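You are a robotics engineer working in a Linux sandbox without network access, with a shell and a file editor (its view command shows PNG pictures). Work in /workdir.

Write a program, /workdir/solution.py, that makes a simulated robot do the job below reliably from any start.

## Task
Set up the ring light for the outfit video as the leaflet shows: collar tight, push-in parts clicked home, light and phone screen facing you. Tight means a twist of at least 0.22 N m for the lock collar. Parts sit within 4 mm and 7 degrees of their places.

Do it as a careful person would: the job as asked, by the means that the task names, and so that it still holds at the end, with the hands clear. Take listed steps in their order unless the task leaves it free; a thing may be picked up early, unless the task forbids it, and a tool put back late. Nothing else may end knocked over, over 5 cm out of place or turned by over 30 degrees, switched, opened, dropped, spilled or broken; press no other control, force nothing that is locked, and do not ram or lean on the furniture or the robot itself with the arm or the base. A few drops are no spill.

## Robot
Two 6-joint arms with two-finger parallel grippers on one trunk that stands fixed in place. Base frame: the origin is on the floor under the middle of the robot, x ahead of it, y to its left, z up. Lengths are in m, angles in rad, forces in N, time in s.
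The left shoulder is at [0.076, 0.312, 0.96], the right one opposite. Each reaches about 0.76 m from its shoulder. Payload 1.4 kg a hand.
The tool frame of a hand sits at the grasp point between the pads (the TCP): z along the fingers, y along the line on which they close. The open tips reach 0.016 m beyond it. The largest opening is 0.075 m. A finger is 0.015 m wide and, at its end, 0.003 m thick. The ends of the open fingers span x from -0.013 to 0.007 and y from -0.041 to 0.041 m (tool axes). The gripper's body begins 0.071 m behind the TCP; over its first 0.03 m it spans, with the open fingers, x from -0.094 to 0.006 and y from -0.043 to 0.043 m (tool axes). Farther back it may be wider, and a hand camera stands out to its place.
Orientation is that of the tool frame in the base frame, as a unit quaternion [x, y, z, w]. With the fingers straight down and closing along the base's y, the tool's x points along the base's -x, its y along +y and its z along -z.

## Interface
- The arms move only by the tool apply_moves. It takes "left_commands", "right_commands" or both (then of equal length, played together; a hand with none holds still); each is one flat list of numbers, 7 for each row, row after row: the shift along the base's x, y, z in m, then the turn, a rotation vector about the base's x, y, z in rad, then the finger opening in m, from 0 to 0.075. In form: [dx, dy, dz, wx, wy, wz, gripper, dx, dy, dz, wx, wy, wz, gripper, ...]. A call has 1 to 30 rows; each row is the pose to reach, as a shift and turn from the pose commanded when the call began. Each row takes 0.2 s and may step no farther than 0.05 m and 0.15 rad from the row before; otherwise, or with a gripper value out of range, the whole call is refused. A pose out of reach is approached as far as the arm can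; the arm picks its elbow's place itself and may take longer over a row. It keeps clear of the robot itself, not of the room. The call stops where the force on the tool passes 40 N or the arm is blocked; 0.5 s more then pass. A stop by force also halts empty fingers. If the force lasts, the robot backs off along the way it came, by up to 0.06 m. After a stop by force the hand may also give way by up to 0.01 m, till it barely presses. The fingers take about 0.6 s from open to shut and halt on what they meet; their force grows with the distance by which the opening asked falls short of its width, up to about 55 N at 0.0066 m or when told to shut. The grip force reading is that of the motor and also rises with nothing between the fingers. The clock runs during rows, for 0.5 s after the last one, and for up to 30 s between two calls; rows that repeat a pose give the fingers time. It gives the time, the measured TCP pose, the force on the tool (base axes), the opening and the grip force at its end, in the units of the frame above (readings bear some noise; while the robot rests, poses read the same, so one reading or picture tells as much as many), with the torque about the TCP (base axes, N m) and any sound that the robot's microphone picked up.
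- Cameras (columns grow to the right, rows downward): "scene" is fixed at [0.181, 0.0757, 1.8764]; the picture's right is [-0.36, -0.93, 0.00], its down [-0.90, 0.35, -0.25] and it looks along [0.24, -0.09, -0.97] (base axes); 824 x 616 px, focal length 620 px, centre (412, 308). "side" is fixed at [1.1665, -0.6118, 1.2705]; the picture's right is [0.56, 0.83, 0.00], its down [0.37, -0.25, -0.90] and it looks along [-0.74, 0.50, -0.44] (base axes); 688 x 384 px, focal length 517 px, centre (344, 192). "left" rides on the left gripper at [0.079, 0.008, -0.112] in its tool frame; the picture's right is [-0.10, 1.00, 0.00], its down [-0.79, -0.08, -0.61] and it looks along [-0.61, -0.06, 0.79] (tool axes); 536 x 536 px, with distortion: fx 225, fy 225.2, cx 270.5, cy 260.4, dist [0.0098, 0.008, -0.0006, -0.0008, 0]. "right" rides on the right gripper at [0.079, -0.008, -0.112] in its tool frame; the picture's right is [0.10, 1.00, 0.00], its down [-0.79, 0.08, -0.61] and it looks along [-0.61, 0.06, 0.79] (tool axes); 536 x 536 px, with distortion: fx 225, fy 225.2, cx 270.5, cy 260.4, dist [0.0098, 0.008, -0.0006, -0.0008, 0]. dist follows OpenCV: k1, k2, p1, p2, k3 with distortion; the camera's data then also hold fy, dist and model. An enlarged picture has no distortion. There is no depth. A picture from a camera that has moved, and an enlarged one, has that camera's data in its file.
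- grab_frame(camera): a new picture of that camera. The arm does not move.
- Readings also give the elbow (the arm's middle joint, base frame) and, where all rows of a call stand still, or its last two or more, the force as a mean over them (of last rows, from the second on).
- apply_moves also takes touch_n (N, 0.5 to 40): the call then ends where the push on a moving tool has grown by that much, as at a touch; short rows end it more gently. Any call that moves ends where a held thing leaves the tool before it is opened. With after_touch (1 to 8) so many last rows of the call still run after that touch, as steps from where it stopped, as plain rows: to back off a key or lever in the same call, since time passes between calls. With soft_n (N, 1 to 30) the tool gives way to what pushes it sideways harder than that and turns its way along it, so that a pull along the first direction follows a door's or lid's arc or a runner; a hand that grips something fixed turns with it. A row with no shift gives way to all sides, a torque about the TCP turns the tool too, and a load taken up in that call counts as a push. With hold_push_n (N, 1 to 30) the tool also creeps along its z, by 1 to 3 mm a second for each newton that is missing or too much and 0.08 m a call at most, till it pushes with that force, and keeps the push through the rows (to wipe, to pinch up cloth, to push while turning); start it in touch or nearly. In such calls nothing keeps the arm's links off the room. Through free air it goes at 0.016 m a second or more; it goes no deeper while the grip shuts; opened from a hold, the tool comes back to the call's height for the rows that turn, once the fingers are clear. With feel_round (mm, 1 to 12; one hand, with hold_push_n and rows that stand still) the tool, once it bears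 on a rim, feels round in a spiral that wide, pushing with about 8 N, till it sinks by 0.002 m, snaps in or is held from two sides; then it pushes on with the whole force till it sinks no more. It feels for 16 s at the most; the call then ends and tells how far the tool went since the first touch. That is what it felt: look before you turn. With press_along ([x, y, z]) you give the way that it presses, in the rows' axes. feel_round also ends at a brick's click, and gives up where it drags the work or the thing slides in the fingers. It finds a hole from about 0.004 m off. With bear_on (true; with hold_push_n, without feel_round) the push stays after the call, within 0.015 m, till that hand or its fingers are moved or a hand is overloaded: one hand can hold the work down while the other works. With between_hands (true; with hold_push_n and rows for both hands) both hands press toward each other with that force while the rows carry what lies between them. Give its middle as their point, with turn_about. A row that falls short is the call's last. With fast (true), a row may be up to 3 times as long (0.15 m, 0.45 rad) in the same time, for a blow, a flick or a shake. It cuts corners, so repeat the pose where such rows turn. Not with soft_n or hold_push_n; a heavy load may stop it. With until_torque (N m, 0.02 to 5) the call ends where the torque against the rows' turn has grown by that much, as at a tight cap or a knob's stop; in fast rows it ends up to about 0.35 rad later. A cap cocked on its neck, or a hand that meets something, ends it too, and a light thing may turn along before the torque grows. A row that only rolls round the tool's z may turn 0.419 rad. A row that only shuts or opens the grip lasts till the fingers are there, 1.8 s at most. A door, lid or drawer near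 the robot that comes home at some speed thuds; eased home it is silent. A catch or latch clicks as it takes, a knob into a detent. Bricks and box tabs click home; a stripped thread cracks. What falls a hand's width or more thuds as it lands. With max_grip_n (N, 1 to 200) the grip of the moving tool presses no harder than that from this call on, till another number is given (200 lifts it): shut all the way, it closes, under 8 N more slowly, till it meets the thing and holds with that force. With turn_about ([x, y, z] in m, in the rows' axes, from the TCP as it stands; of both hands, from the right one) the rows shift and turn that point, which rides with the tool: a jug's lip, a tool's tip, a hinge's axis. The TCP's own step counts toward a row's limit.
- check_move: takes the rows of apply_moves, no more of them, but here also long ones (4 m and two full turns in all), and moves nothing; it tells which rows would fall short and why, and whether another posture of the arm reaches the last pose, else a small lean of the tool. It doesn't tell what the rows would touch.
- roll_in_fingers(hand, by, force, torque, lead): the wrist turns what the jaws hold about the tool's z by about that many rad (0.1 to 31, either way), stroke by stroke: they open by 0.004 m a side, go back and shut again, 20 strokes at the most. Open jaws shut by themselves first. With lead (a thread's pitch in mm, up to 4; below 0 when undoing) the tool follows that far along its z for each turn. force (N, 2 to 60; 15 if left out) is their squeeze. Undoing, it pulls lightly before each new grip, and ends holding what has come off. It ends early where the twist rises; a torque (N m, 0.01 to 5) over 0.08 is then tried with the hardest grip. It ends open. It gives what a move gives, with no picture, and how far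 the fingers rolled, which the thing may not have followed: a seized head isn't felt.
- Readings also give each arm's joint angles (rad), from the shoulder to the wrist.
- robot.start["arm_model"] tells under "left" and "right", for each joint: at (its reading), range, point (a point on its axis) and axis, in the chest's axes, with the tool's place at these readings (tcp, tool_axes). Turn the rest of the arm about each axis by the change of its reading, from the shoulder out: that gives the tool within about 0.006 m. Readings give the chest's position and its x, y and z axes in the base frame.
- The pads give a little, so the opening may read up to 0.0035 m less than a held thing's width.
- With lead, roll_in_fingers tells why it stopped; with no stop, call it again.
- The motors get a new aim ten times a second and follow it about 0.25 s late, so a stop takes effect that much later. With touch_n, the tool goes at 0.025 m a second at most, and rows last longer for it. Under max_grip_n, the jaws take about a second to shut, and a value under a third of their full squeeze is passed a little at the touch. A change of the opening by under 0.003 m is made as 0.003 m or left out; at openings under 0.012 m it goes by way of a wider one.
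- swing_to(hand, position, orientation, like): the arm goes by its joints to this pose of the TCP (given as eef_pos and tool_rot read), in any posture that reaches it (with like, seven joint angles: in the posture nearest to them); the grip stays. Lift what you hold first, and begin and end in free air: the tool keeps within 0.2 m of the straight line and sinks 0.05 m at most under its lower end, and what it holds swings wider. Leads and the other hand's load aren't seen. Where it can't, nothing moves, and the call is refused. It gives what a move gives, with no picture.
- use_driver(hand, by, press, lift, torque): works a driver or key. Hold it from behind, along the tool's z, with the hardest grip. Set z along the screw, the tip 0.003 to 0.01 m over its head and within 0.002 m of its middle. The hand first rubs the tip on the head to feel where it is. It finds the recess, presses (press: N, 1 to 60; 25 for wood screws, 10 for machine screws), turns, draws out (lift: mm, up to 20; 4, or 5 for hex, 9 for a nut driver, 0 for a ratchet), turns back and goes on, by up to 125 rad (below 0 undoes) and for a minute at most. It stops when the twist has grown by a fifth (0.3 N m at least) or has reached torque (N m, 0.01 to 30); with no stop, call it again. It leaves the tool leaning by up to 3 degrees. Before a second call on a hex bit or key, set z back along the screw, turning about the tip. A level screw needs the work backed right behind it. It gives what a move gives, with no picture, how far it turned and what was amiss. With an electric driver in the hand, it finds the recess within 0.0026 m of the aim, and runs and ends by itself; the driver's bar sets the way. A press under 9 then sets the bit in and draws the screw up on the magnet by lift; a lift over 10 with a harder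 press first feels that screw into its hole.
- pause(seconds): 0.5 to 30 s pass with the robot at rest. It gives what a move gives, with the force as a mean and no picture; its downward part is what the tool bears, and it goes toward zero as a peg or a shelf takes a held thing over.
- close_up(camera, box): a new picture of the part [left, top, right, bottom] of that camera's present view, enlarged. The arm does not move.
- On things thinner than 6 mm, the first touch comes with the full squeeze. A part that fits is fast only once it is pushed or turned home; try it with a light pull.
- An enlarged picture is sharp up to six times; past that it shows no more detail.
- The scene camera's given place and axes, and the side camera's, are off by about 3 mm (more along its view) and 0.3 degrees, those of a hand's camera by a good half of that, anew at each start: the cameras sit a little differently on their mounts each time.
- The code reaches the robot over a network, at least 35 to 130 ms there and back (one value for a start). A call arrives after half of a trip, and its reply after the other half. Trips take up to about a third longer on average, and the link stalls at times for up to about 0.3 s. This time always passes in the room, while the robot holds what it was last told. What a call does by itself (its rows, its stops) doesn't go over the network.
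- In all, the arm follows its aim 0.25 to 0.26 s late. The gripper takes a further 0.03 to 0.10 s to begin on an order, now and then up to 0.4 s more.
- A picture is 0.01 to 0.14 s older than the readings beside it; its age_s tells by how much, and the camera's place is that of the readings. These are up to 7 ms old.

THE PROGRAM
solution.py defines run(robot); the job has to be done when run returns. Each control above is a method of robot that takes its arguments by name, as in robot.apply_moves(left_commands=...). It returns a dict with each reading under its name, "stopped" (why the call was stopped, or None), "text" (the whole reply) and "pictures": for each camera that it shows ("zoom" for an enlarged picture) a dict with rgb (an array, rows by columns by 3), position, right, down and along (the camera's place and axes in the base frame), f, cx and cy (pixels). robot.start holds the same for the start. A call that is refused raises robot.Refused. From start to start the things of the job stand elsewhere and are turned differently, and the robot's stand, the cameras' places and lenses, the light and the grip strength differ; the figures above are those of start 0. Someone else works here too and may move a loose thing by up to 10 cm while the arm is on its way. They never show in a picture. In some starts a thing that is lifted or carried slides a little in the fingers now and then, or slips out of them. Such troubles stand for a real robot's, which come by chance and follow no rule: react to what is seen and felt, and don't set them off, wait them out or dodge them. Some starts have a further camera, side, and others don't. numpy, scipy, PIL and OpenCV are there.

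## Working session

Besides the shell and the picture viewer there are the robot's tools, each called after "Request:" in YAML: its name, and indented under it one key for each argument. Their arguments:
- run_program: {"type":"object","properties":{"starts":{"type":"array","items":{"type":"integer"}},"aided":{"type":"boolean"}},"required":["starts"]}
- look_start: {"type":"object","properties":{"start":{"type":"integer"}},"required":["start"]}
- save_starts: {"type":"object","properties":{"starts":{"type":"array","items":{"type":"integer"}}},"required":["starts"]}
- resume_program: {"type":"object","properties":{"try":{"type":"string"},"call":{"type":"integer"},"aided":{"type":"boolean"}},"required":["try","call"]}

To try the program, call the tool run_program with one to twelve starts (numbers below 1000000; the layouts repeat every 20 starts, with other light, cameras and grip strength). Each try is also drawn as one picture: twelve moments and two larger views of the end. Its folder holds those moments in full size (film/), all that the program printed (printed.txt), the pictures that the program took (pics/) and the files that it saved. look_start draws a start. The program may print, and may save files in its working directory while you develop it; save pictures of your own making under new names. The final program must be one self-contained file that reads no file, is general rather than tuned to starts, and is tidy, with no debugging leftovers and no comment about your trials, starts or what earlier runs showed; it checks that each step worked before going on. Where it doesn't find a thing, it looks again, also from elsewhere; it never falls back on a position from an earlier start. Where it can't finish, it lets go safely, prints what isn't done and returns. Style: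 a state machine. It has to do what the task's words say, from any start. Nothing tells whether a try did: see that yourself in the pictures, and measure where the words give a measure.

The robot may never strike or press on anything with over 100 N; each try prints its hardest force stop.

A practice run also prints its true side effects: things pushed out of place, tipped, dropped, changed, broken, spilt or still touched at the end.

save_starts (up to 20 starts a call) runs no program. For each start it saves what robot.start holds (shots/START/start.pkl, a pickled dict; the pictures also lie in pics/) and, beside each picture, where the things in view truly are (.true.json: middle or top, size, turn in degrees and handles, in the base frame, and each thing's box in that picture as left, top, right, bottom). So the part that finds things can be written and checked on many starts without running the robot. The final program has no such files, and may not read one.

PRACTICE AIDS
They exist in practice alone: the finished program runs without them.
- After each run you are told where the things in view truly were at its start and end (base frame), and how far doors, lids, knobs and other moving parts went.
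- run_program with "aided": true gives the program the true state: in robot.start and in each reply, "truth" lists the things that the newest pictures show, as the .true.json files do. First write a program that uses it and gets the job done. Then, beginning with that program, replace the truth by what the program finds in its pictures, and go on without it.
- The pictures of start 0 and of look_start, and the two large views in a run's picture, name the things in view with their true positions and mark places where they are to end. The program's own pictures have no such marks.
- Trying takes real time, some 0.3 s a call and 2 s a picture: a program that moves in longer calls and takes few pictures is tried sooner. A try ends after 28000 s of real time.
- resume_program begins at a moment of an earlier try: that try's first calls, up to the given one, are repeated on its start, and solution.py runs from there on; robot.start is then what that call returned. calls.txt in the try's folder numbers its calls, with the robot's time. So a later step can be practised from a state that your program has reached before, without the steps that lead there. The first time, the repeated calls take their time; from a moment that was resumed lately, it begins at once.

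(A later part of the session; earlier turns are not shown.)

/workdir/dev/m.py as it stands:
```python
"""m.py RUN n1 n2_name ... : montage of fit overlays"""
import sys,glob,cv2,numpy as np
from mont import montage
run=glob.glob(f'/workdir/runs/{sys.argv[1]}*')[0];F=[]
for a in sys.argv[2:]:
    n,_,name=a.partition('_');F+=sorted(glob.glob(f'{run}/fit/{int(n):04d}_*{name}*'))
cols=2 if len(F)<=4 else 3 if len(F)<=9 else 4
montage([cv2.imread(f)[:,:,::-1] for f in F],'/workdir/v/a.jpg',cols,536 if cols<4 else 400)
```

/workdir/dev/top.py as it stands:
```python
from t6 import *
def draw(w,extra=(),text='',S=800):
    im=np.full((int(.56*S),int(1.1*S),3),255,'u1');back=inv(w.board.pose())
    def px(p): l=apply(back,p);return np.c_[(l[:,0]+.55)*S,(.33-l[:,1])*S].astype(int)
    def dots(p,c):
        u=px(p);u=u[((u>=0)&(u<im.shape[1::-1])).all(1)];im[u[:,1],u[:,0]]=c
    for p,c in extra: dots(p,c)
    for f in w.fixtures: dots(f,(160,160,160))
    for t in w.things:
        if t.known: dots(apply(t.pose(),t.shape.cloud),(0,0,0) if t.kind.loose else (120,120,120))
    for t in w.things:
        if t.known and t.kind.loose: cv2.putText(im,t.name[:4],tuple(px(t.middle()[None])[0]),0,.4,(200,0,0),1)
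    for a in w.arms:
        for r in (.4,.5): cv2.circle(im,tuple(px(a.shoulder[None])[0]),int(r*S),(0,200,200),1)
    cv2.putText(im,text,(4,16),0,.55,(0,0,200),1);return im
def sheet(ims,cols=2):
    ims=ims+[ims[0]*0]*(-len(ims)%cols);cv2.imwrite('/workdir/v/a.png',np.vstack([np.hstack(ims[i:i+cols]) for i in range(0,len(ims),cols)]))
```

```bash
cd /workdir; cat src/e_scene.py; sed -n 1,140p src/g_find.py
```

```text
# ---------------------------------------------------------------------------------------------------------------------
# The work place: looking at it, and keeping clear of it

SHARPEST_ZOOM = 6
FINEST_SCALE = 4.
GOOD_FIT = .42
SURE_FIT = .68
STARTLING = 30.
EDGE_ON = .2
OUT_OF_REACH = 'out of reach'


class World:
    def __init__(self, robot):
        self.robot, self.state = robot, Filter()
        self.left, self.right = self.arms = Arm(self, 'left'), Arm(self, 'right')
        picture = robot.start['pictures']['scene']
        self.scene = Frame(self.state, None, camera_pose(picture), [.003, .003, .005] + [.005] * 3)
        self.scene.name, self.scene.picture = 'scene', picture
        self.things = []
        self.board, self.leaflet = self.add('board', BOARD), self.add('leaflet', LEAFLET)
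        self.board.local = shift((TABLE_HEIGHT + BOARD_HEIGHT) * UP)
        self.fixtures = [STAND.cloud + robot.start['chest position']]
        self.random = np.random.default_rng(0)
        self.clicked, self.snags = False, []

    def add(self, name, kind):
        self.things.append(Thing(self.state, name, kind))
        return self.things[-1]

    def other(self, arm):
        return self.right if arm is self.left else self.left

    def move(self, **order):
        return self.note(self.robot.apply_moves(**order))

    def note(self, reply):
        for arm in self.arms:
            arm.read(reply)
        self.clicked |= 'snap' in str(reply.get('heard'))
        return reply['stopped'] or (OUT_OF_REACH if OUT_OF_REACH in reply['text'] else None)

    def picture(self, camera, points, margin=.01):
        """An enlarged picture that takes in these points, or None if they lie outside the camera's view."""
        whole = camera.picture
        size = np.array(whole['rgb'].shape[1::-1])
        local = apply(inv(camera.pose()), points)
        depth = local[:, 2].clip(.03)
        pixels = local[:, :2] / depth[:, None] * whole['f'] + [whole['cx'], whole['cy']]
        rim = margin * whole['f'] / depth.mean()
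        low, high = (pixels.min(0) - rim).clip(0, size), (pixels.max(0) + rim).clip(0, size)
        if (high - low).min() < 2 * rim:
            return None
        zoom = max(1, min(SHARPEST_ZOOM, FINEST_SCALE / MM * depth.mean() / whole['f'], *(size / (high - low))))
        corner = ((low + high - size / zoom) / 2).clip(0, size - size / zoom)
        return self.enlarge(camera, np.r_[corner, corner + size / zoom].round().astype(int).tolist())

    def enlarge(self, camera, area):
        picture = self.robot.close_up(camera=camera.name, box=area)['pictures']['zoom']
        if camera.parent:
            camera.parent.read_camera(picture)
        return View(picture, camera)

    def screens(self, camera, thing, placed=True):
        """What may hide the thing from the camera; all that there is, if the thing's place isn't known."""
        eye = camera.pose()[:3, 3]
        way = thing.middle() - eye
        found = [(hand_hulls(arm.width, False), arm.pose()) for arm in self.arms if arm.camera is camera]
        found += [piece for arm in self.arms if arm.camera is not camera for piece in arm.body(arm.links(), arm.width)]
        for other in self.things:
            if other.known and other is not thing:
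                toward = other.middle() - eye
                spans = np.arcsin(np.minimum([other.shape.radius / norm(toward), thing.shape.radius / norm(way)], 1))
                if (unit(toward) @ unit(way) > np.cos(spans.sum()) or spans.max() > 1.5) if placed else not other.rides_on(thing):
                    found.append((other.shape, other.pose()))
        return found

    def fit(self, view, thing):
        """The thing's fit in the view, sought farther afield if it is not well found where it should be."""
        view.T = view.camera.pose()
        cov, screens = self.state.spread(thing, view.camera, thing.middle()), self.screens(view.camera, thing)
        angle = min(1., .03 / thing.shape.radius)
        near = fit_shape(view, thing.shape, thing.pose(), 2 * cov + spread_matrix(.7, angle), screens)
        if not near or near.merit > SURE_FIT:
            return near
        far = fit_shape(view, thing.shape, thing.pose(), 3 * cov + spread_matrix(4, 5 * angle), screens)
        return far if far and far.merit > near.merit + .08 else near

    def sight(self, view, thing):
        """Fit the thing in the view and learn from it. Returns the fit, or None if it is not there."""
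        fit = self.fit(view, thing)
        if not fit or fit.merit < GOOD_FIT:
            return None
        way = fit.about - view.T[:3, 3]
        blur = np.r_[way * (.1 + .3 / fit.outline.scale) * MM / (2 * thing.shape.radius), ORIGIN]
        discount = np.linalg.inv(np.eye(6) + fit.weight @ np.outer(blur, blur))
        if thing.kind.thin and abs(unit(way) @ thing.pose()[:3, 1]) < EDGE_ON:
            discount *= .01
        fit.weight, fit.pull = discount @ fit.weight, discount @ fit.pull
        move = untwist(fit.T @ inv(thing.pose()), fit.about)
        cov = self.state.spread(thing, view.camera, fit.about)
        if move @ np.linalg.solve(np.eye(6) + fit.weight @ cov, fit.weight @ move) > STARTLING:
            thing.allow(move, fit.about)
        self.state.learn(thing, view.camera, fit.T, fit.about, fit.weight, fit.pull)
        return fit

    def corners(self, thing):
        return apply(thing.pose(), thing.shape.hulls.corners)

    def doubt(self, thing, other, at=None):
        """The largest standard deviation of a point's place against another frame."""
        cov = self.state.spread(thing, other, thing.middle() if at is None else at)
        return np.sqrt(np.linalg.eigvalsh(cov[:3, :3])[-1])

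    def look(self, camera, *things, focus=None):
        """One picture of the things (or of the focus points); returns those that were seen."""
        points = np.concatenate([self.corners(thing) for thing in things]) if focus is None else focus
        view = self.picture(camera, points, .006 + 2 * max(self.doubt(thing, camera) for thing in things))
        return [thing for thing in things if view and self.sight(view, thing)]

    def misses(self, thing, mm):
        """Whether the scene camera has a clear view of the thing's place and doesn't find it within about so far."""
        thing.loosen([mm, mm, 0], [0, 0, 0] if thing.parent else [0, 0, np.degrees(thing.shape.sway(mm)).min()])
        view = self.picture(self.scene, self.corners(thing), .015)
        outline = view and Outline(view, thing.shape, thing.pose(), self.screens(self.scene, thing))
        return bool(view) and outline.count > max(2 * FEW_POINTS, .6 * outline.unscreened) and not self.sight(view, thing)

    def floor(self, points, margin=.003):
        """Height of the board or table under the points."""
        T = self.board.pose()
        local = apply(inv(T), points)
        on_board = (abs(local[..., :2]) < BOARD.shape.high[:2] + margin).all(-1)
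        return points[..., 2] - local[..., 2] - BOARD_HEIGHT * ~on_board

    def obstacles(self, arm=None, without=()):
        """Points on all that the arm has to keep clear of."""
        clouds = [apply(thing.pose(), thing.shape.cloud) for thing in self.things
                  if thing.known and thing not in without and not (arm and thing.carrier() is arm)]
        if arm:
            other = self.other(arm)
            clouds += [apply(T, hulls.cloud) for hulls, T in other.body(other.links(), OPEN)]
        return np.concatenate(clouds + self.fixtures).astype('f4')

    def floor_gap(self, pieces):
        corners = np.concatenate([apply(T, hulls.corners) for hulls, T in pieces])
        return (corners[:, 2] - self.floor(corners)).min()

    def gap(self, pieces, cloud, enough=.02):
        """Clearance of convex pieces from the cloud and from the floor."""
        return min(self.floor_gap(pieces), *(hulls.gap(T, cloud, enough) for hulls, T in pieces))

    def arm_gap(self, arm, q, cloud, opening=None, enough=.02):
        links = arm.true_links(q)
        pieces = arm.body(links, max(arm.opening, arm.width) if opening is None else opening)
        pieces += [(thing.shape.hulls, links[-1] @ inv(arm.pose()) @ thing.pose())
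                   for thing in self.things if thing.carrier() is arm]
        return self.gap(pieces, cloud, enough)

    def snag_costs(self, tools):
        """The cost of tool poses that are much like those at which a step has gone wrong."""
        return sum(5 * np.exp(((tools[..., :3, :3] * T[:3, :3]).sum((-1, -2)) - 3) / .15) * (norm(tools[..., :3, 3] - T[:3, 3]) < .1)
                   for T in self.snags)

    def route(self, arm, goal, opening):
        """A way through joint space that keeps clear of everything."""
        if goal[2] < .3 or (np.minimum(goal - LOWEST, HIGHEST - goal) < 0).any():
            raise Setback(f'the {arm.side} arm cannot reach there')
        cloud, start = self.obstacles(arm), arm.q
        ends = [self.arm_gap(arm, q, cloud, opening) for q in (start, goal)]

        def span(a, b):
            return abs(a - b) @ [.5, .5, .4, .25, .17, .12]

        def dense(vias):
            stops = [start, *vias, goal]
            legs = [np.linspace(a, b, int(span(a, b) / .03) + 2)[1:] for a, b in zip(stops, stops[1:])]
            return np.concatenate([[start], *legs])

        def clear(path):
            tips = arm.tool(path)[:, :3, 3]
            needed = np.minimum(ends[0] + .2 * norm(tips - tips[0]), ends[1] + .2 * norm(tips - tips[-1])).clip(None, .022)
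            return all(self.arm_gap(arm, path[k], cloud, opening) > needed[k] - .004 for k in self.random.permutation(len(path)))

        def escapes(q):
            lifts = arm.solve(raised(arm.true_links(q)[-1], np.array([.05, .1, .16])))
            tucked = [q + share * (arm.home - q) * [0, 1, 1, 1, 0, 0] for share in (.3, .6, 1)]
            leaned = [q + [0, -angle, angle / 2, 0, 0, 0] for angle in (.3, .6)]
            return [[via] for via in [*lifts, *tucked, *leaned] if np.isfinite(strain(via))] + [[]]

        ways = [a + b for a in escapes(start) for b in escapes(goal)]
        ways.sort(key=lambda vias: len(dense(vias)))
        strays = (start + goal + arm.home) / 3 + self.random.normal(size=(150, 6)) * .45
        ways += [[*self.pick(escapes(start)), via, *self.pick(escapes(goal))] for via in strays[np.isfinite(strain(strays))]]
        for vias in ways:
            path = dense(vias)
            if clear(path):
                return path
        raise Setback(f'the {arm.side} arm finds no clear way')

    def pick(self, choices):
        return choices[self.random.integers(len(choices))]

    def travel(self, arm, goal, opening=None, pace=.036):
        """Move an arm to joint readings through free air."""
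        widest = max(arm.opening, arm.width, opening or 0)
        stopped = arm.follow(arm.paced(self.route(arm, goal, widest), pace), opening)
        if stopped:
            raise Setback(f'the {arm.side} arm was stopped: {stopped}')

    def stow(self):
        """Choose for each arm a resting posture that hides little of the table from the scene camera, and go there."""
        table = np.stack(np.meshgrid(np.arange(.27, .6, .03), np.arange(-.7, .6, .03), TABLE_HEIGHT), -1).reshape(-1, 3)
        for arm in self.arms:
            def hidden(q):
                pieces = arm.body(arm.true_links(q), OPEN)
                return np.any([hulls.hides(T, self.scene.pose()[:3, 3], table) for hulls, T in pieces], 0).sum()

            postures = [arm.home + [swing * arm.sign, -lean, lean, 0, 0, 0] for swing, lean in ((0, 0), (.2, .1), (.4, .2), (.6, .3))]
            arm.home = min(postures, key=hidden)
            self.park(arm)

    def park(self, arm):
        if not arm.parked():
            self.travel(arm, arm.home)

    def visit(self, point, distance, liking=None):
        """Bring the camera of the nearer arm, or else of the other, to where it sees the point. Returns that arm."""
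        for arm in sorted(self.arms, key=lambda arm: norm(arm.shoulder - point)):
            self.park(self.other(arm))
            q = self.vantage(arm, point, distance, liking)
            if q is not None:
                self.travel(arm, q)
                return arm
        return None

    def vantage(self, arm, point, distance, liking=None):
        """Joint readings from which the arm's camera has a clear view of the point."""
        bearing, dip, lean, far = (grid.ravel() for grid in np.meshgrid(
            np.radians(np.arange(-180, 180, 15)), np.radians([20, 32, 45, 58, 70]), [.1, .35], distance * np.array([1, 1.3, 1.7])))
        ways = np.c_[np.cos(bearing) * np.cos(dip), np.sin(bearing) * np.cos(dip), -np.sin(dip)]
        tools = shift(point - ways * far[:, None]) @ turn(2, bearing) @ turn(1, PI / 2 + dip + lean) @ shift(-arm.mount[:3, 3])
        q = arm.solve(tools)
        costs = .3 * strain(q) + 2 * (far / distance - 1) + .1 * abs(q - arm.q).sum(1) + (liking(ways, q) if liking else 0)
        cloud, other = self.obstacles(arm), self.other(arm)
        screens = [(thing.shape, thing.pose()) for thing in self.things if thing.known] + other.body(other.links(), other.width)
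        for k in np.argsort(costs)[:np.isfinite(costs).sum()]:
            eye, near = point - ways[k] * far[k], [point - ways[k] * .035]
            if self.arm_gap(arm, q[k], cloud, enough=.04) > .035 and not any(s.hides(T, eye, np.array(near))[0] for s, T in screens):
                return q[k]
        return None
# ---------------------------------------------------------------------------------------------------------------------
# Finding things: colour tells where to look, the fit of the model's edges tells what is there and how it lies

CELL = .003
CHART = np.stack(np.meshgrid(np.arange(.1, 1., CELL), np.arange(-.9, .8, CELL), TABLE_HEIGHT + .018), -1)[:, :, 0]
USUAL_FELT = np.array([.02, -.05, 0])
SEARCH_SPOTS = ((.3, 0, 0), (.22, .18, 0), (.46, 0, 0), (.25, -.14, 0), (0, -.05, 0), (-.28, -.1, 0), (-.25, .1, 0))
GLARE = 265
SURE_FIND = 1.
FAIR_FIND = .8

# Tones against the felt's (log of red over green, of blue over green, of brightness): mean and spread
PALETTE = {'felt': ((0, 0, 0), (.03, .04, .2)), 'wood': ((.1, -.13, .15), (.04, .06, .3)),
           'white': ((-.06, .08, .45), (.05, .06, .25)), 'black': ((-.07, .12, -.4), (.05, .07, .2)),
           'grey': ((-.09, .14, -.05), (.05, .06, .35)), 'copper': ((.18, -.03, .1), (.07, .07, .5)),
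           'yellow': ((.11, -.65, -.1), (.08, .22, .4)), 'blue': ((-.32, .44, 0), (.14, .18, .4)),
           'red': ((.68, .08, -.3), (.22, .1, .4)), 'pink': ((.46, .23, 0), (.15, .1, .4))}


def tones(rgb):
    red, green, blue = np.moveaxis(np.log(rgb), -1, 0)
    return np.stack([red - green, blue - green, (red + green + blue) / 3], -1)


def likeness(tone, colour, slack=ORIGIN):
    mean, spread = PALETTE[colour]
    return np.exp(-.5 * (((tone - mean) / np.add(spread, slack)) ** 2).sum(-1))


def grown(mask, distance):
    return cv2.distanceTransform((~mask).astype('u1'), cv2.DIST_L2, 5) <= distance / CELL


def contrast(field, inner, outer):
    """At each cell, the field's mean over the inner mask less its mean over the outer one."""
    return cv2.filter2D(field.astype('f4'), -1, (inner / inner.sum() - outer / outer.sum()).astype('f4'), borderType=cv2.BORDER_CONSTANT)


def lying_turns(kind, ups, step):
    """The rotations of a part that lies with one of these directions upward."""
    turns = []
    for up in ups:
        yaws = np.arange(0, 2 * PI / (kind.turns if abs(up[2]) == 1 else 1) - .01, step)
        if kind.turns != 2 or (up[0], up[1]) >= (0, 0):
            turns += list(turn(2, yaws[:1] if kind.round and abs(up[2]) == 1 else yaws) @ upright(up))
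    return np.array(turns)


def leaning_ups(kind):
    """Directions that may be upward in a part that leans on something."""
    ups = [(1, 0, z) for z in (-2, -.5, .5, 2)] if kind.round else itertools.product((-1, 0, 1), repeat=3)
    return [unit(np.array(up)) for up in ups if np.count_nonzero(up) > 1]


class Chart:
    """The table top as a camera's whole picture shows it, drawn from above."""

    def __init__(self, world, camera):
        self.world, self.view = world, world.enlarge(camera, [0, 0, *camera.picture['rgb'].shape[1::-1]])
        pixels = self.view.project(CHART)[0]
        self.inside = ((pixels > 0) & (pixels < self.view.size)).all(-1)
        self.tones = tones(self.view.sample(pixels))

    def board_poses(self):
        """Where a patch of felt of the board's size has wood round it, the likeliest first."""
        warmth = self.tones[..., 0] - self.tones[..., 1]
        warmth = (warmth - np.median(warmth[self.inside & (abs(CHART[..., 0] - .55) < .2)])).clip(-.15, .15) * self.inside
        cells, offers = np.stack(np.meshgrid(*[np.arange(-170, 171) * CELL] * 2, 0), -1)[:, :, 0], []
        for yaw in np.radians(np.arange(-110, -69, 2)):
            beyond = (abs(cells @ turn(2, yaw)[:3, :2]) - BOARD.shape.high[:2]).max(-1)
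            score = contrast(warmth, abs(beyond - .018) < .012, abs(beyond + .022) < .012)
            spot = CHART[np.unravel_index(score.argmax(), score.shape)]
            offers.append((score.max(), shift([*spot[:2], TABLE_HEIGHT + BOARD_HEIGHT]) @ turn(2, yaw)))
        return [T for _, T in sorted(offers, key=lambda offer: -offer[0])]

    def share(self, colour):
        """For each cell, how surely it has this colour and not the floor's."""
        felt = self.inside & (abs(apply(inv(self.world.board.pose()), CHART)[..., :2]) < BOARD.shape.high[:2] - .02).all(-1)
        tone = self.tones - np.median(self.tones[felt if felt.any() else self.inside], 0)
        own = likeness(tone, colour)
        return self.inside * own / (own + likeness(tone, 'felt') + likeness(tone, 'wood') + .05)

    @cached_property
    def table(self):
        """The cells that lie within the outline of the wooden top."""
        local = apply(inv(self.world.board.pose()), CHART)[..., :2]
        wood = (cv2.blur(self.share('wood'), (3, 3)) > .35) & (abs(local - [0, .06]) < [.75, .31]).all(-1)
        cells = np.argwhere(wood | (abs(local) < BOARD.shape.high[:2]).all(-1))[:, ::-1].astype('i4')
        return cv2.fillConvexPoly(np.zeros(wood.shape, 'u1'), cv2.convexHull(cells), 1)

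    def spots(self, thing, count=4):
        """Where the thing's colour fills its footprint and no more, away from what is known."""
        shape, share = thing.shape, self.share(thing.shape.lofts[0].colour)
        cells = np.nonzero(share * self.table > .05)
        below = CHART[cells] + .012 * unit(CHART[cells] - self.view.T[:3, 3])
        for screen, T in self.world.screens(self.view.camera, thing, False):
            share[cells] *= 1 - .75 * screen.hides(T, self.view.T[:3, 3], below)
        half, score = int(shape.radius / CELL) + 8, 0
        for T in lying_turns(thing.kind, thing.kind.rests, np.clip(.012 / shape.radius, PI / 36, PI / 6)):
            if heading(T) >= 0:
                foot = np.zeros((2 * half + 1,) * 2, bool)
                foot[tuple((apply(T, shape.cloud - shape.middle)[:, 1::-1] / CELL + half + .5).astype(int).T)] = True
                foot = ~grown(~grown(foot, .006), .006)
                score = np.maximum(score, contrast(share, foot, grown(foot, .018) & ~grown(foot, .006)))
        score *= self.table * (abs(apply(inv(self.world.board.pose()), CHART)[..., 0]) < BOARD.shape.high[0] + .14)
        least = max(.12, .55 * score.max())
        for _ in range(count):
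            spot = CHART[np.unravel_index(score.argmax(), score.shape)]
            if score.max() > least:
                log('    spot', thing.name, (spot * 1e3).round(), '%.2f' % score.max())
                yield spot
            score[norm(CHART - spot) < min(shape.radius, .04)] = 0

    def clutter(self):
        """Points on the heap of red cloth that lies beside the board."""
        cloth = cv2.blur(self.share('red') * self.table, (9, 9)) > .3
        cloth &= grown(~grown(~cloth, .04), .075)
        depth = cv2.distanceTransform(grown(cloth, .012).astype('u1'), cv2.DIST_L2, 5)[::4, ::4] * CELL
        return CHART[::4, ::4][depth > 0] + np.outer(np.minimum(2 * depth[depth > 0], .09), UP)


def agreement(view, shape, T, screens):
    """How well the picture's colours bear out the shape at T."""
    corners = view.project(apply(T, shape.hulls.corners))[0].clip(0, view.size)
    pixels = np.stack(np.meshgrid(*np.linspace(corners.min(0), corners.max(0), 70).T), -1).reshape(-1, 2)
    eye, rays = view.T[:3, 3], view.rays(pixels)
    first, lofts = shape.cast(apply(inv(T), eye), apply(inv(T), eye + rays))
    hit = np.flatnonzero(lofts >= 0)
    for screen, place in screens:
        hit = hit[~screen.hides(place, eye, eye + rays[hit] * first[hit, None])]
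    rgb, colours = view.sample(pixels[None])[0, hit], np.array([loft.colour for loft in shape.lofts])[lofts[hit]]
    marks = [np.maximum(likeness(tones(rgb) - USUAL_FELT, colour, [.05, .06, np.inf]), .7 * (rgb.max(1) > GLARE))[colours == colour]
             for colour in set(colours)]
    return sum(np.sqrt(len(mark)) * mark.mean() for mark in marks) / (1 + sum(np.sqrt(len(mark)) for mark in marks))


def best_guise(view, kind, fits, screens):
    """The fit that explains most edges and colours, among these and the foremost turned end for end, with its mark."""
    shape, fits = kind.shape, list(filter(None, fits))
    if not fits:
```

```bash
cd /workdir; sed -n 140,290p src/g_find.py; sed -n 285,310p src/b_shapes.py; grep -n "^BOARD\|^LEAFLET" -A4 src/b_shapes.py
```

```text
    if not fits:
        return 0, None
    length = np.median([fit.outline.count * fit.outline.step for fit in fits])

    def evidence(fit):
        return (fit.merit - .35) * fit.outline.count * fit.outline.step / length + .05 * fit.T[2, 2] ** 3

    fits = sorted(fits, key=evidence)[-4:]
    for fit, axis in itertools.product(fits[-1:], range(1 if kind.round else 3)):
        T = fit.T @ twist(np.r_[ORIGIN, PI * np.eye(3)[axis]], shape.middle)
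        fits.append(refine(view, shape, T, T, shape.spread(3, T), screens, max(2, 2 * fit.outline.scale)))
    marks = [(.6 * agreement(view, shape, fit.T, screens), fit) for fit in filter(None, fits)]
    log('      guises', *['%.2f/%.2f/%.2f/%.0f' % (mark, fit.merit, evidence(fit), np.degrees(np.arccos(fit.T[2, 2]))) for mark, fit in marks])
    colour, fit = max(marks, key=lambda mark: mark[0] + evidence(mark[1]))
    return colour + fit.merit - .6 * max(0, .8 - fit.outline.count / fit.outline.unscreened), fit


def recognise(world, view, thing, spot, ups):
    """The best fit of a part that lies about a spot with one of these directions upward, and its mark."""
    shape, starts, eye = thing.shape, [], view.T[:3, 3]
    screens = world.screens(view.camera, thing, False)
    turns = lying_turns(thing.kind, ups, np.clip(.012 / shape.radius, PI / 36, PI / 12))
    for T in resting(world, shape, shift(spot) @ turns @ shift(-shape.middle)):
        rise = apply(T, shape.middle)[2] - spot[2]
        T = shift((spot - eye) * rise / (spot - eye)[2] * [1, 1, 0]) @ T
        outline = Outline(view, shape, T, (), 120)
        if outline.count >= FEW_POINTS:
            move, score = outline.slide(14 * outline.scale)
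            a, b = view.rays(view.project(apply(T, shape.middle))[0] + [[0, 0], move])
            starts.append((score, shift((b / b[2] - a / a[2]) * (spot[2] + rise - eye[2])) @ T))
    blur = np.clip(.08 * shape.radius * view.f / norm(spot - eye), 3, 12)
    starts = [T for _, T in sorted(starts, key=lambda start: -start[0])[:10]] + [thing.pose()] * thing.known
    fits = [refine(view, shape, T, T, shape.spread(5, T), screens, blur) for T in starts]
    others = [other.middle() for other in world.things if other.known and other is not thing and other.kind.loose]
    fits = [fit for fit in filter(None, fits) if all(norm(apply(fit.T, shape.middle) - middle) > .015 for middle in others)]
    return best_guise(view, thing.kind, fits, screens)


def find(world, camera, thing, spots):
    """Look closely at each spot. Returns whether the thing was at one of them."""
    best, views = (FAIR_FIND, None), []
    for spot in spots:
        view = world.picture(camera, spot + box(*[(-1, 1)] * 3) * thing.shape.radius / MM)
        if view:
            views.append((recognise(world, view, thing, spot, thing.kind.rests), view, spot))
            best = max(best, views[-1][0], key=lambda mark: mark[0])
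        if best[0] > SURE_FIND:
            break
    for _, view, spot in views[:2 * (best[0] <= SURE_FIND and thing.shape.radius < .1)]:
        best = max(best, recognise(world, view, thing, spot, leaning_ups(thing.kind)), key=lambda mark: mark[0])
    thing.known, thing.examined = bool(best[1]), False
    if thing.known:
        thing.put(best[1].T, 5, 0)
        thing.jolt(5)
        thing.known = bool(world.sight(best[1].outline.view, thing))
        rest = resting(world, thing.shape, thing.pose())
        if abs(rest - thing.pose()).max() < .012:
            thing.tie(world.board, rest, [np.inf, np.inf, 2.5], np.inf)
    return thing.known


def look_at_board(world, camera):
    halves = [apply(world.board.pose(), box(x, (-170, 170), (0,))) for x in ((-445, 0), (0, 445))]
    return any([world.look(camera, world.board, focus=half) for half in halves])


def find_board(world, chart):
    for T in chart.board_poses()[:3]:
        world.board.put(T, [6, 6, .5], [.05, .05, 1])
        if world.sight(chart.view, world.board) and look_at_board(world, chart.view.camera):
            return True
    world.board.known = False
    return False


def find_leaflet(world, chart):
    """The leaflet stands somewhere behind the board."""
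    leaflet, fits = world.leaflet, []
    for x in np.arange(-.2, .21, .1):
        leaflet.put(world.board.pose() @ shift([x, .21, -BOARD_HEIGHT]), [15, 35, .5], [.1, .1, 3])
        fits.append(world.fit(chart.view, leaflet))
    fit = max(filter(None, fits), key=lambda fit: fit.quality, default=None)
    leaflet.known = bool(fit) and fit.quality > GOOD_FIT
    if leaflet.known:
        leaflet.put(resting(world, leaflet.shape, fit.T), 5, 1)
    return leaflet.known


def find_in_holder(world, camera, thing):
    thing.put(world.board.pose() @ shift(np.array(HOLDERS[thing.kind]) * MM), [3, 3, 1], [2, 2, 2])
    thing.known = bool(world.look(camera, thing))
    return thing.known


def find_room(world):
    """Find the board and what stands round it, with a hand's camera if the scene camera doesn't show it."""
    for arm in (None, *world.arms):
        if arm:
            world.visit(arm.shoulder * [0, .5, 0] + [.5, 0, TABLE_HEIGHT], .4, lambda ways, _: 4 * ways[:, 2])
        chart = Chart(world, arm.camera if arm else world.scene)
        if find_board(world, chart):
            find_leaflet(world, chart)
            world.fixtures.append(chart.clutter())
            return
    raise Setback('no camera finds the board')


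def seek(world, camera, things):
    """Look with one camera for those of the things that aren't known. Returns those that stay missing."""
    missing = [thing for thing in things if not thing.known]
    chart = Chart(world, camera) if missing else None
    if missing and not world.leaflet.known:
        find_leaflet(world, chart)
    return [thing for thing in missing if not (thing.kind in HOLDERS and find_in_holder(world, camera, thing)
                                               or find(world, camera, thing, chart.spots(thing)))]


def something_moved(world, things):
    """Whether any of the things has gone from its place; its colour in one picture tells which to look at closely."""
    view = world.picture(world.scene, np.concatenate([world.corners(thing) for thing in things]))
    for thing in things:
        if view and agreement(view, thing.shape, thing.pose(), world.screens(world.scene, thing)) < .55 and world.misses(thing, 2):
            thing.known = False
    return not all(thing.known for thing in things)


def examine(world, thing):
    """Make sure from near by how a part lies. The remote is viewed from where its button should be, until that is seen."""
    for _ in range(0 if thing.examined else 2):
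        T = thing.pose()

        def liking(ways, _):
            if thing.kind is REMOTE:
                return -4 * np.minimum(ways @ T[:3, 1], .7)
            return 3 * (ways[:, 2] + .75) ** 2 + (thing.kind is WINDSHIELD) * -1.5 * np.minimum(ways @ T[:3, 2], .5)

        arm = world.visit(thing.middle(), .16 + thing.shape.radius / 2, liking)
        if not arm:
            return
        if not find(world, arm.camera, thing, [thing.middle()]):
            raise Setback(f'the {thing.name} is not where it was')
        front = -thing.pose()[:3, 1]
        thing.examined = thing.kind is not REMOTE or unit(arm.camera.pose()[:3, 3] - thing.middle()) @ front > .25
        if thing.examined or front[2] < -.8:
            return
POST = (0, 45, 0)
BAYS = ((-92, -36, 0), (-24, -36, 0))
PIN = (42, -36, 0)
DOCK = (98, -36, 0)
SOCKET = 135.6

BASE = Kind(Shape(
    Loft('white', (130, 75, 12), solid(0, 15, head=(2.5, 3))),
    *[Loft('black', (23.6, 28.6, 3), tube(15, 25, 2.9, 1.8), bay) for bay in BAYS],
    *[Loft('yellow', (2, 8, .2), solid(15, 15.3), np.add(bay, (x, 0, 0))) for bay in BAYS for x in (-8, 8)],
    Loft('grey', 2.8, solid(15, 27), PIN),
    Loft('black', (19.6, 10.6, 5), tube(15, 30.6, 2.9, 1.8), DOCK),
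    Loft('copper', (13, 13, 2), [(15, None), (15, -4.3), (25, 0), (73.2, 0), (73.2, None)], POST),
    Loft('copper', (9.25, 9.25, .5), solid(73.2, 85, head=(1.8, 3)), POST),
    Loft('grey', 7.5, solid(85, 109), POST),
    Loft('grey', (4.6, 4.6, .5), solid(109, 129, head=(1.5, 3)), POST)),
    holds=(Hold(X, (0, 45, 55), 29), Hold(Y, (0, 45, 55), 29)), mass=0.)
BATTERY = Kind(Shape(
    Loft('blue', (20, 25, 2), solid(0, 25.3, (1.5, 2), (1.5, 2.3))),
    Loft('white', (12, 17, .2), tube(25.3, 25.4, 1.27)),
    Loft('white', (7.3, 2.85, .2), solid(25.3, 25.4))),
    2, (Hold(X, (0, 0, 20), 40), Hold(Y, (0, 0, 20), 50), Hold(X, (0, 0, 12), 40, .5), Hold(Y, (0, 0, 12), 50, .5)),
    FLAT + SIDES)
REMOTE = Kind(Shape(
    Loft('yellow', (16, 7, 3.3), solid(0, 52, (1.7, 1.9), (2.1, 4.1))),
    Loft('black', 8, solid(7, 7.5), (0, 0, 34), tipped=True)),
354:BOARD_HEIGHT = .009
355-RESTS = ((-360, -120, 0), (-180, -120, 0))
356-REST_SIZE = (6, 25, 6)
357:BOARD = Kind(Shape(
358-    Loft('wood', (440, 165, .5), tube(-9, 1, 5)),
359-    Loft('wood', (42, 11, 4), tube(0, 12, 4), (-345, -20, 0)),
360-    Loft('wood', (11.5, 11.5, 4), tube(0, 12, 4), (-215, -20, 0)),
361-    *[Loft('wood', (*REST_SIZE[:2], .5), solid(0, REST_SIZE[2]), rest) for rest in RESTS],
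--
365:LEAFLET = Kind(Shape(
366-    Loft('white', (210, 148.5, .2), solid(-2, 0), (0, 74.2, 130), tipped=2 / 3),
367-    Loft('white', (210, 95, .2), solid(0, 3), (0, 95, 0))), loose=False)
```

```bash
cd /workdir/dev; python m.py 040_start57 21_base 23_base 25_base 28_base 30_base 32_base 59_base 67_base 71_base
```

```text
(no output)
```

View /workdir/v/a.jpg

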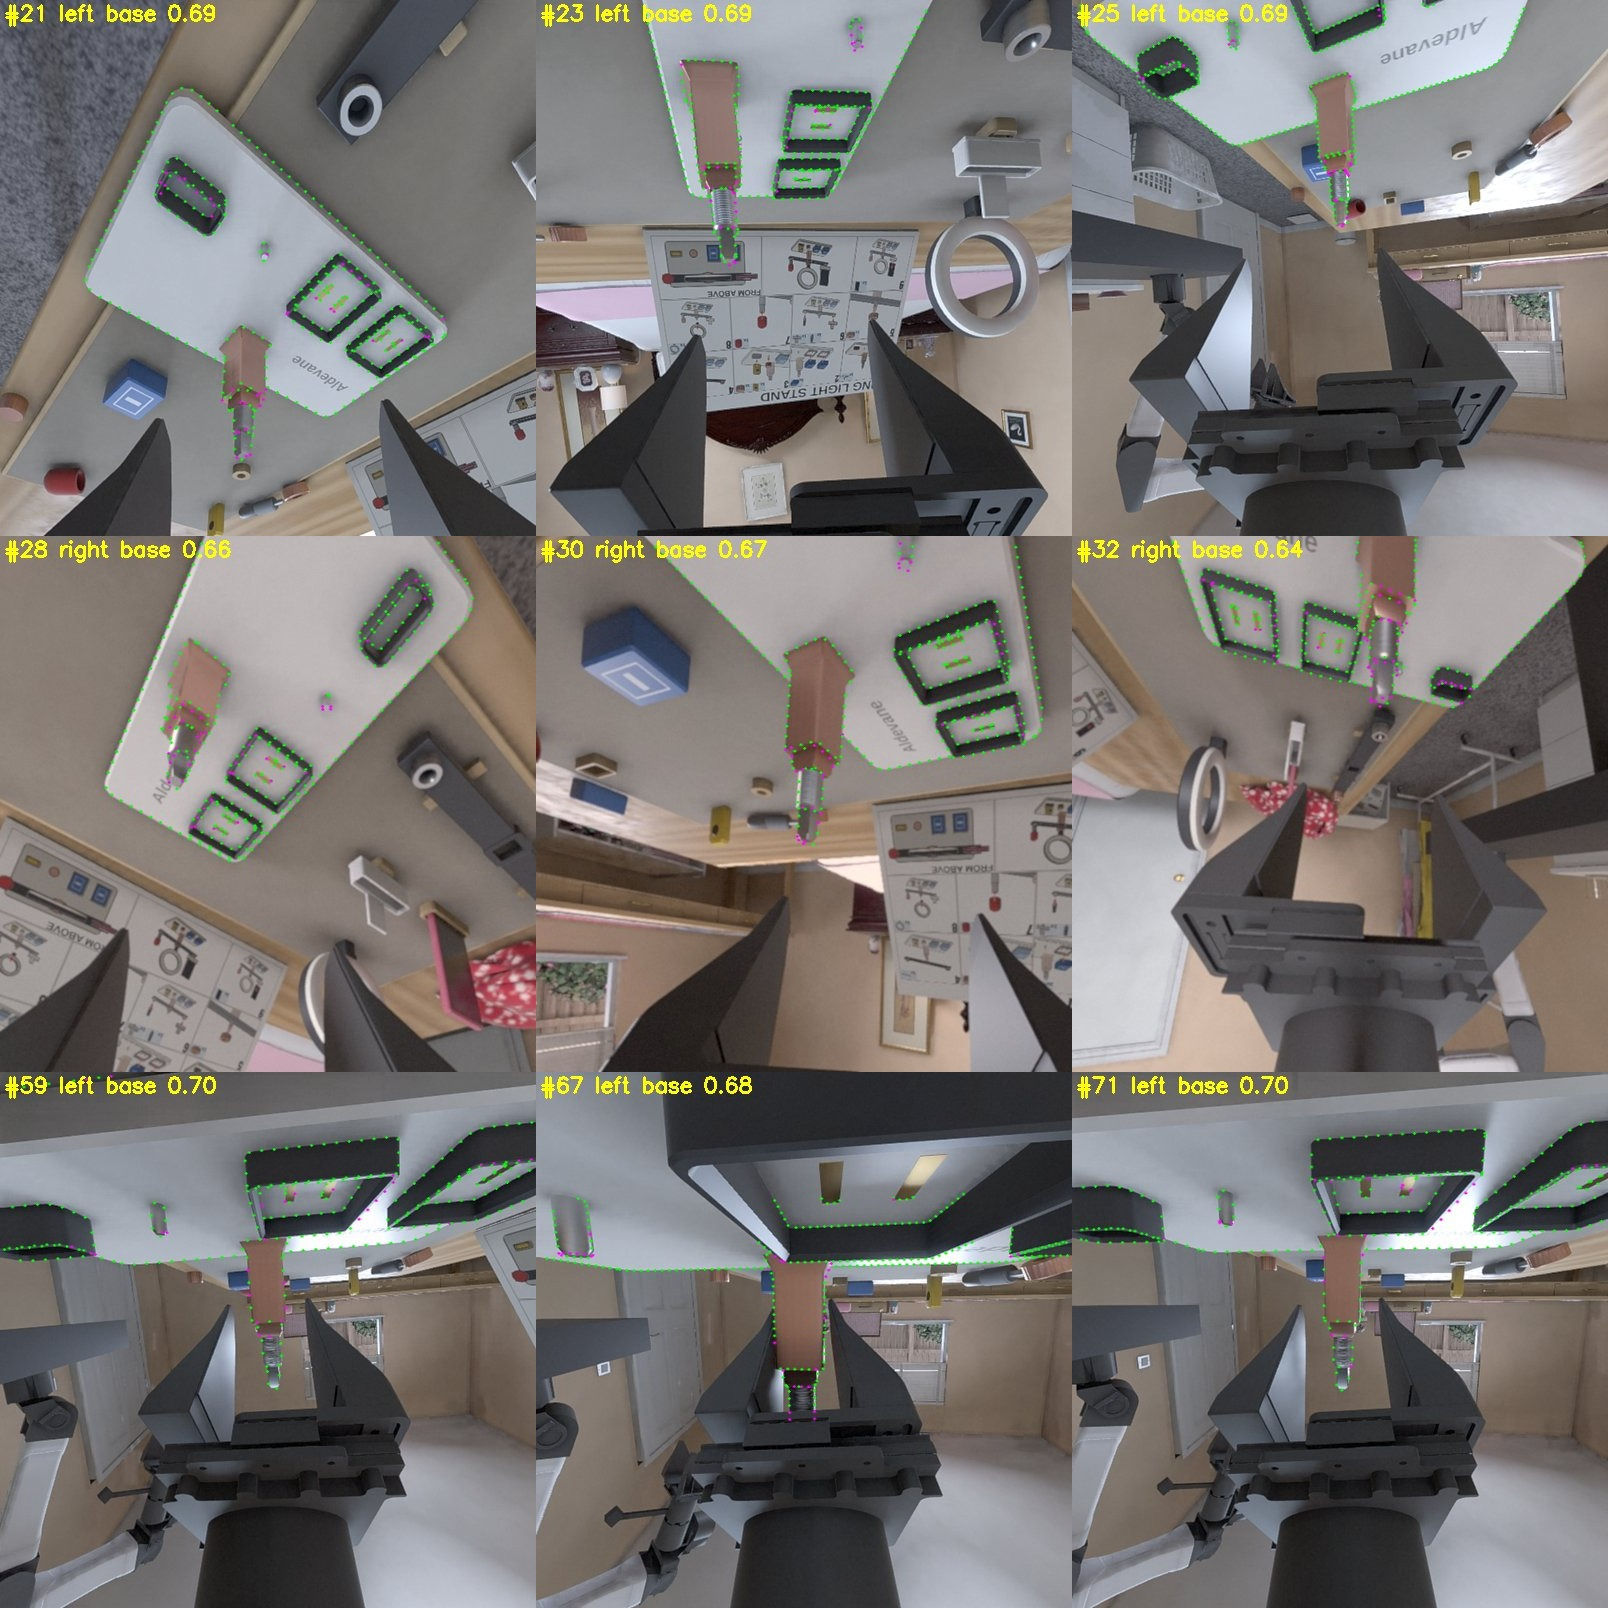

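```bash
cd /workdir; sed -n 205,284p src/b_shapes.py; sed -n 310,367p src/b_shapes.py; cat dev/t21.py; cat dev/py dev/ed.py; ls runs | grep -i "start\(9\|29\|17\|37\|57\)$"
```

```text
        fingers = [(piece + [0, key[0] * MM / 2, 0]) * [1, side, 1] for piece in FINGER for side in (-1, 1)]
        _hands[key] = Hulls(*fingers, *PALM, *([CAMERA_STALK, CAMERA_CASE] if camera else []))
    return _hands[key]


# ---------------------------------------------------------------------------------------------------------------------
# The parts. Each has its origin under its middle and its front toward -y, as it stands in the finished stand.

OPEN = .075
X, Y, Z = (1, 0, 0), (0, 1, 0), (0, 0, 1)
FINGERTIP = np.array([-.001, 0, .015])


@dataclass
class Hold:
    """Grips on one spot of a part, at any pitch, that close along a direction (None: along any radius).

    Rough ones will do to move the part about, but not to seat it.
    """
    closing: tuple
    spot: tuple
    width: float
    cost: float = 0.
    pad: float = -1.
    rough: bool = False


@dataclass(eq=False)
class Kind:
    shape: Shape
    turns: int = 1
    holds: tuple = ()
    rests: tuple = ((0, 0, 1),)
    mass: float = .03
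    squeeze: float = 200.
    squash: float = 0.
    loose: bool = True
    thin: bool = False
    buttons: tuple = ()

    @cached_property
    def symmetries(self):
        return turn(2, np.arange(self.turns) * 2 * PI / self.turns)

    @property
    def round(self):
        return self.turns > 4

    def lying(self, T):
        """Its way of resting that is nearest to T."""
        return max(self.rests, key=lambda up: T[2, :3] @ up)

    @cached_property
    def grips(self):
        """Tool poses in the part's frame that the part itself leaves free, with their widths, costs and roughness."""
        found, buttons = [], np.reshape(self.buttons, (-1, 3)) * MM
        pitches = np.radians(np.arange(0, 360, 5 if self.loose and not self.round else 10))
        for hold in self.holds:
            width = hold.width * MM
            hand = hand_hulls(min(width + .014, OPEN))
            needed = min(.004, (OPEN - width) / 2 - .001)
            ways = [hold.closing, np.negative(hold.closing)] if hold.closing else turn(2, np.arange(24) * PI / 12)[:, :3, 0]
            for (n, way), pitch, (depth, cost) in itertools.product(enumerate(ways), pitches, GRIP_DEPTHS):
                T = shift(np.array(hold.spot) * MM) @ inv(upright(way)) @ turn(0, PI / 2)
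                T = T @ turn(1, pitch + self.round * (n % 3) * PI / 54) @ shift([-hold.pad * MM, 0, -depth])
                if hand.gap(T, self.shape.cloud, .005) > needed and hand_hulls(width).gap(T, buttons, .02) > .012:
                    found.append((T, width, hold.cost + cost, hold.rough))
        return tuple(map(np.array, zip(*found)))


def band_hold(bearing, slant):
    """A grip on the ring's band, so far round from its top, that is slanted from its rims toward its faces."""
    outward = np.array([np.sin(bearing), 0, np.cos(bearing)])
    closing = outward * np.cos(slant) + [0, np.sin(slant), 0]
    return Hold(tuple(closing), 68 * outward + [0, -1, 103], 25 * np.cos(slant) + 18 * np.sin(slant), 1 + 2 * abs(bearing), -4.)


GRIP_DEPTHS = ((.001, 0.), (.006, .15), (.0105, .6))
SIDES = ((1, 0, 0), (-1, 0, 0), (0, 1, 0), (0, -1, 0))
FLAT = ((0, 0, 1), (0, 0, -1))
    Loft('black', 8, solid(7, 7.5), (0, 0, 34), tipped=True)),
    1, (Hold(X, (0, 0, 38), 32), Hold(X, (0, 0, 26), 32, .3), Hold(X, (0, 0, 12), 32, 1), Hold(Z, (0, 0, 26), 52, 1),
        Hold(Y, (0, 0, 6.5), 14, 2, rough=True)), FLAT + SIDES, buttons=((0, -7, 34),))
KNOB = Kind(Shape(
    Loft('copper', 13, [(12, None), (12, 10), (0, 10), (0, 0), (14.9, 0), (19, .94), (19, None)])),
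    24, (Hold(None, (0, 0, 10), 26), Hold(None, (0, 0, 15), 26, .8), Hold(Z, (0, 0, 9.5), 19, 1)), FLAT + SIDES[:1])
COLLAR = Kind(Shape(
    Loft('copper', 19, [(0, 10.7), (0, 1), (1, 0), (15, 0), (16, 1), (16, 10.7), (0, 10.7)], crease=40)),
    24, (Hold(None, (0, 0, 9), 38), Hold(None, (0, 0, 13), 38, .8), Hold(Z, (0, 0, 8), 16, 1)), FLAT + SIDES[:1])
MICROPHONE = Kind(Shape(
    Loft('grey', 4, solid(0, 14.2, (1.4, 2))),
    Loft('grey', 11, solid(14.2, 46, (2, 2))),
    Loft('grey', 10, solid(46, 78, head=(3.1, 4.9)))),
    24, (Hold(None, (0, 0, 36), 22), Hold(None, (0, 0, 60), 20, .3)), SIDES[:1])
WINDSHIELD = Kind(Shape(
    Loft('red', 18, [(32, None), (32, 7), (3, 7), (0, 5.1), (0, 2.1), (3, 0), (30.3, 0), (38.2, 2), (44, 9.4), (44, None)])),
    24, (Hold(None, (0, 0, 22), 36),), FLAT[:1] + SIDES[:1], .005, 30., .006)
CROSSBAR = Kind(Shape(
    Loft('black', (16, 16, 6), tube(0, 11.4, 6)),
    *[Loft('black', (67.5, 13.46, 1), solid(0, 11.4), (x, 0, 0)) for x in (-83.5, 83.5)],
    Loft('copper', (11.27, 11.27, 4.5), tube(11.4, 26, 4.7, 1.8), (-SOCKET, 0, 0)),
    Loft('grey', 10.27, tube(11.4, 26, 6, 1.8), (SOCKET, 0, 0))),
    1, (Hold(Y, (0, 0, 6), 32), Hold(Y, (0, 0, 9), 32, 1.5), *[Hold(Y, (x, 0, 8.5), 27, 3) for x in (-30, 30)],
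        Hold(X, (-SOCKET, 0, 22), 22.5, 5, rough=True), Hold(X, (SOCKET, 0, 22), 20.5, 6, rough=True)), FLAT + SIDES[2:], .1)
CRADLE = Kind(Shape(
    Loft('white', (6, 6, .5), solid(0, 15.3, (1.2, 2))),
    Loft('white', (39.8, 8.6, 1), solid(15.3, 17.6)),
    Loft('white', (39.9, 8.7, 4), tube(17.6, 40.4, 3.6, 1.9)),
    Loft('white', (13.84, 1.67, 1), solid(40.4, 78), (0, 7.47, 0))),
    1, (Hold(Y, (0, 0, 30), 17.4), Hold(X, (0, 7.47, 58), 27.7, 1)), SIDES[2:], loose=False)
RING = Kind(Shape(
    Loft('black', 80, [(-8.15, 25), (-8.15, 0), (5.23, 0), (5.23, 25), (-8.15, 25)], (0, 0, 103), tipped=True),
    Loft('white', 80, [(5.23, 25), (5.23, 0), (10.44, 2), (10.44, 23), (5.23, 25)], (0, 0, 103), tipped=True),
    Loft('black', (9, 9, 3), tube(0, 17, 3.7)),
    Loft('black', (11, 9, 1), solid(17, 26))),
    1, (Hold(Y, (0, -1, 170.5), 18.6), *[band_hold(*np.radians(angles)) for angles in itertools.product(
        (0, -25, 25, -55, 55, -90, 90), (0, 30, 42, 54))]), SIDES[2:], .1, loose=False)
PHONE = Kind(Shape(
    Loft('pink', (35, 4, 2.5), solid(0, 142, (1.5, 2), (1.5, 3))),
    Loft('black', (33.1, 67.1, .3), solid(4, 4.2), (0, 0, 71.1), tipped=True)),
    1, (Hold(Y, (0, 0, 122), 8), Hold(X, (0, 0, 115), 70, 7), Hold(X, (0, 0, 71), 70, 7)), SIDES[2:], .15, loose=False,
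    thin=True)

TABLE_HEIGHT = .72
BOARD_HEIGHT = .009
RESTS = ((-360, -120, 0), (-180, -120, 0))
REST_SIZE = (6, 25, 6)
BOARD = Kind(Shape(
    Loft('wood', (440, 165, .5), tube(-9, 1, 5)),
    Loft('wood', (42, 11, 4), tube(0, 12, 4), (-345, -20, 0)),
    Loft('wood', (11.5, 11.5, 4), tube(0, 12, 4), (-215, -20, 0)),
    *[Loft('wood', (*REST_SIZE[:2], .5), solid(0, REST_SIZE[2]), rest) for rest in RESTS],
    Loft('wood', 12, tube(0, 13, 6.5), (220, 76, 0)),
    Loft('wood', (21.5, 12, 4), tube(0, 12, 4), (370, -22, 0))), loose=False)
HOLDERS = {RING: (-300, 100, 0), PHONE: (-345, -20, 0), CRADLE: (-215, -20, 0)}
LEAFLET = Kind(Shape(
    Loft('white', (210, 148.5, .2), solid(-2, 0), (0, 74.2, 130), tipped=2 / 3),
    Loft('white', (210, 95, .2), solid(0, 3), (0, 95, 0))), loose=False)
"""offline plan of the whole job from detected worlds (real state machine, hands mocked)"""
from top import *
from det import Fake
import aid,sol,sys
OUT=[]
aid.log=sol.log=lambda *a:OUT.append(f'{a[1][:4]} {a[2]}') if a[0]=='PLAN' else None
sol.examine=lambda *a:None
def world(n):
    r=Fake(n);A=Assembly(r);w=A.world;d=pickle.load(open(f'/workdir/dev/worlds/{n}.pkl','rb'))
    for a in w.arms: a.note_angles(a.home.copy())
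    w.board.put(d['board'],1,.1);w.leaflet.put(d['leaflet'],1,1);w.fixtures.append(d['clutter']);used=[]
    for name,t in A.parts.items():
        T=d[name]
        if T is None:
            o=[o for o in r.truth+truths(n%20) if o['name']==TRUE[name.split()[-1]] and all(norm(np.subtract(o['centre'],u))>.02 for u in used)][0];used.append(o['centre'])
            T=shift(o['centre'])@turn(2,np.radians(o['yaw']))@turn(0,PI/2*(o['tilt']>50))@shift(-t.shape.middle)
        o=[o for o in r.truth if o['name']==TRUE[name.split()[-1]]];o=min(o,key=lambda o:norm(o['centre']-apply(T,t.shape.middle))) if o else None
        if o and t.kind.loose and o['tilt']<3: T=shift(o['centre'])@turn(2,np.radians(o['yaw']))@shift(-t.shape.middle)
        if n==27 and name=='remote': T=shift(o['centre'])@turn(1,np.radians(54))@turn(2,PI)@shift(-t.shape.middle)
        t.put(T,1,1)
    H=A.hands
    def take(thing,leg): H.thing,H.leg=thing,leg
    def set_down(arm,T): H.thing.put(T,1,1);OUT.append('v')
    def put_away(thing):
        arm=H.leg.arm;thing.parent,thing.local=arm,inv(H.leg.grip);arm.width=H.leg.width;Hands.put_away(H,thing);arm.width=OPEN
    H.take,H.set_down,H.put_away=take,set_down,put_away
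    return A,w
def fetch(A):
    for _ in range(8):
        s=A.fetch()
        if s==A.insert: return True
    raise Setback('loops')
def job(n):
    A,w=world(n);base=A.base;OUT[:]=[str(n)];t0=time.process_time()
    try:
        for it in range(8):
            course,block=slide_plan(w,base)
            block=block or [A.parts['crossbar']]*int(len(course)>2 and teeters(w,A.parts['crossbar']))
            if not block: break
            try: A.set_aside(block[0],swept_points(w,course))
            except Setback as e: OUT.append(f'[{e}]')
        while len(course)>1:
            leg,cut=slide_grip(w,base,course);OUT.append(f'SLIDE {leg.arm.side[0]}{cut}o{overhang(course[:cut])*1e3:.0f}');course=course[cut-1:];base.put(on_board(w,course[0]),1,1)
    except Setback as e: OUT.append(f'[{e}]')
    for part,seat in A.seats.items():
        k=len(OUT)
        try:
            fetch(A)
            if len(OUT)==k+1 and float(OUT[-1].split('/')[1].split(':')[0])<7: OUT.pop()
        except Setback as e: OUT.append(f'[{e}]')
        part.put(seat.pose(),1,1,seat.host);A.done.add(part)
    print(' '.join(OUT),'cpu%.0f'%(time.process_time()-t0),flush=True)
if __name__=='__main__':
    for n in sys.argv[1:]: job(int(n))
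#!/bin/bash
cd /workdir/dev; OMP_NUM_THREADS=1 PYTHONPATH=/workdir/dev:$PYTHONPATH exec python "$@"
def sub(fn,a,b):
    fn='/workdir/src/'+fn+('' if fn.endswith('.py') else '.py') if '/' not in fn else fn
    t=open(fn).read(); assert t.count(a)>=1,(fn,a); open(fn,'w').write(t.replace(a,b,1))
def span(fn,a,b,new):
    """replace from a up to (not including) b ; b=None: to the end"""
    fn='/workdir/src/'+fn+('' if fn.endswith('.py') else '.py') if '/' not in fn else fn
    t=open(fn).read();i=t.index(a);j=t.index(b,i+1) if b else len(t);open(fn,'w').write(t[:i]+new+t[j:])
025_start29
026_start37
037_start29
040_start57
```

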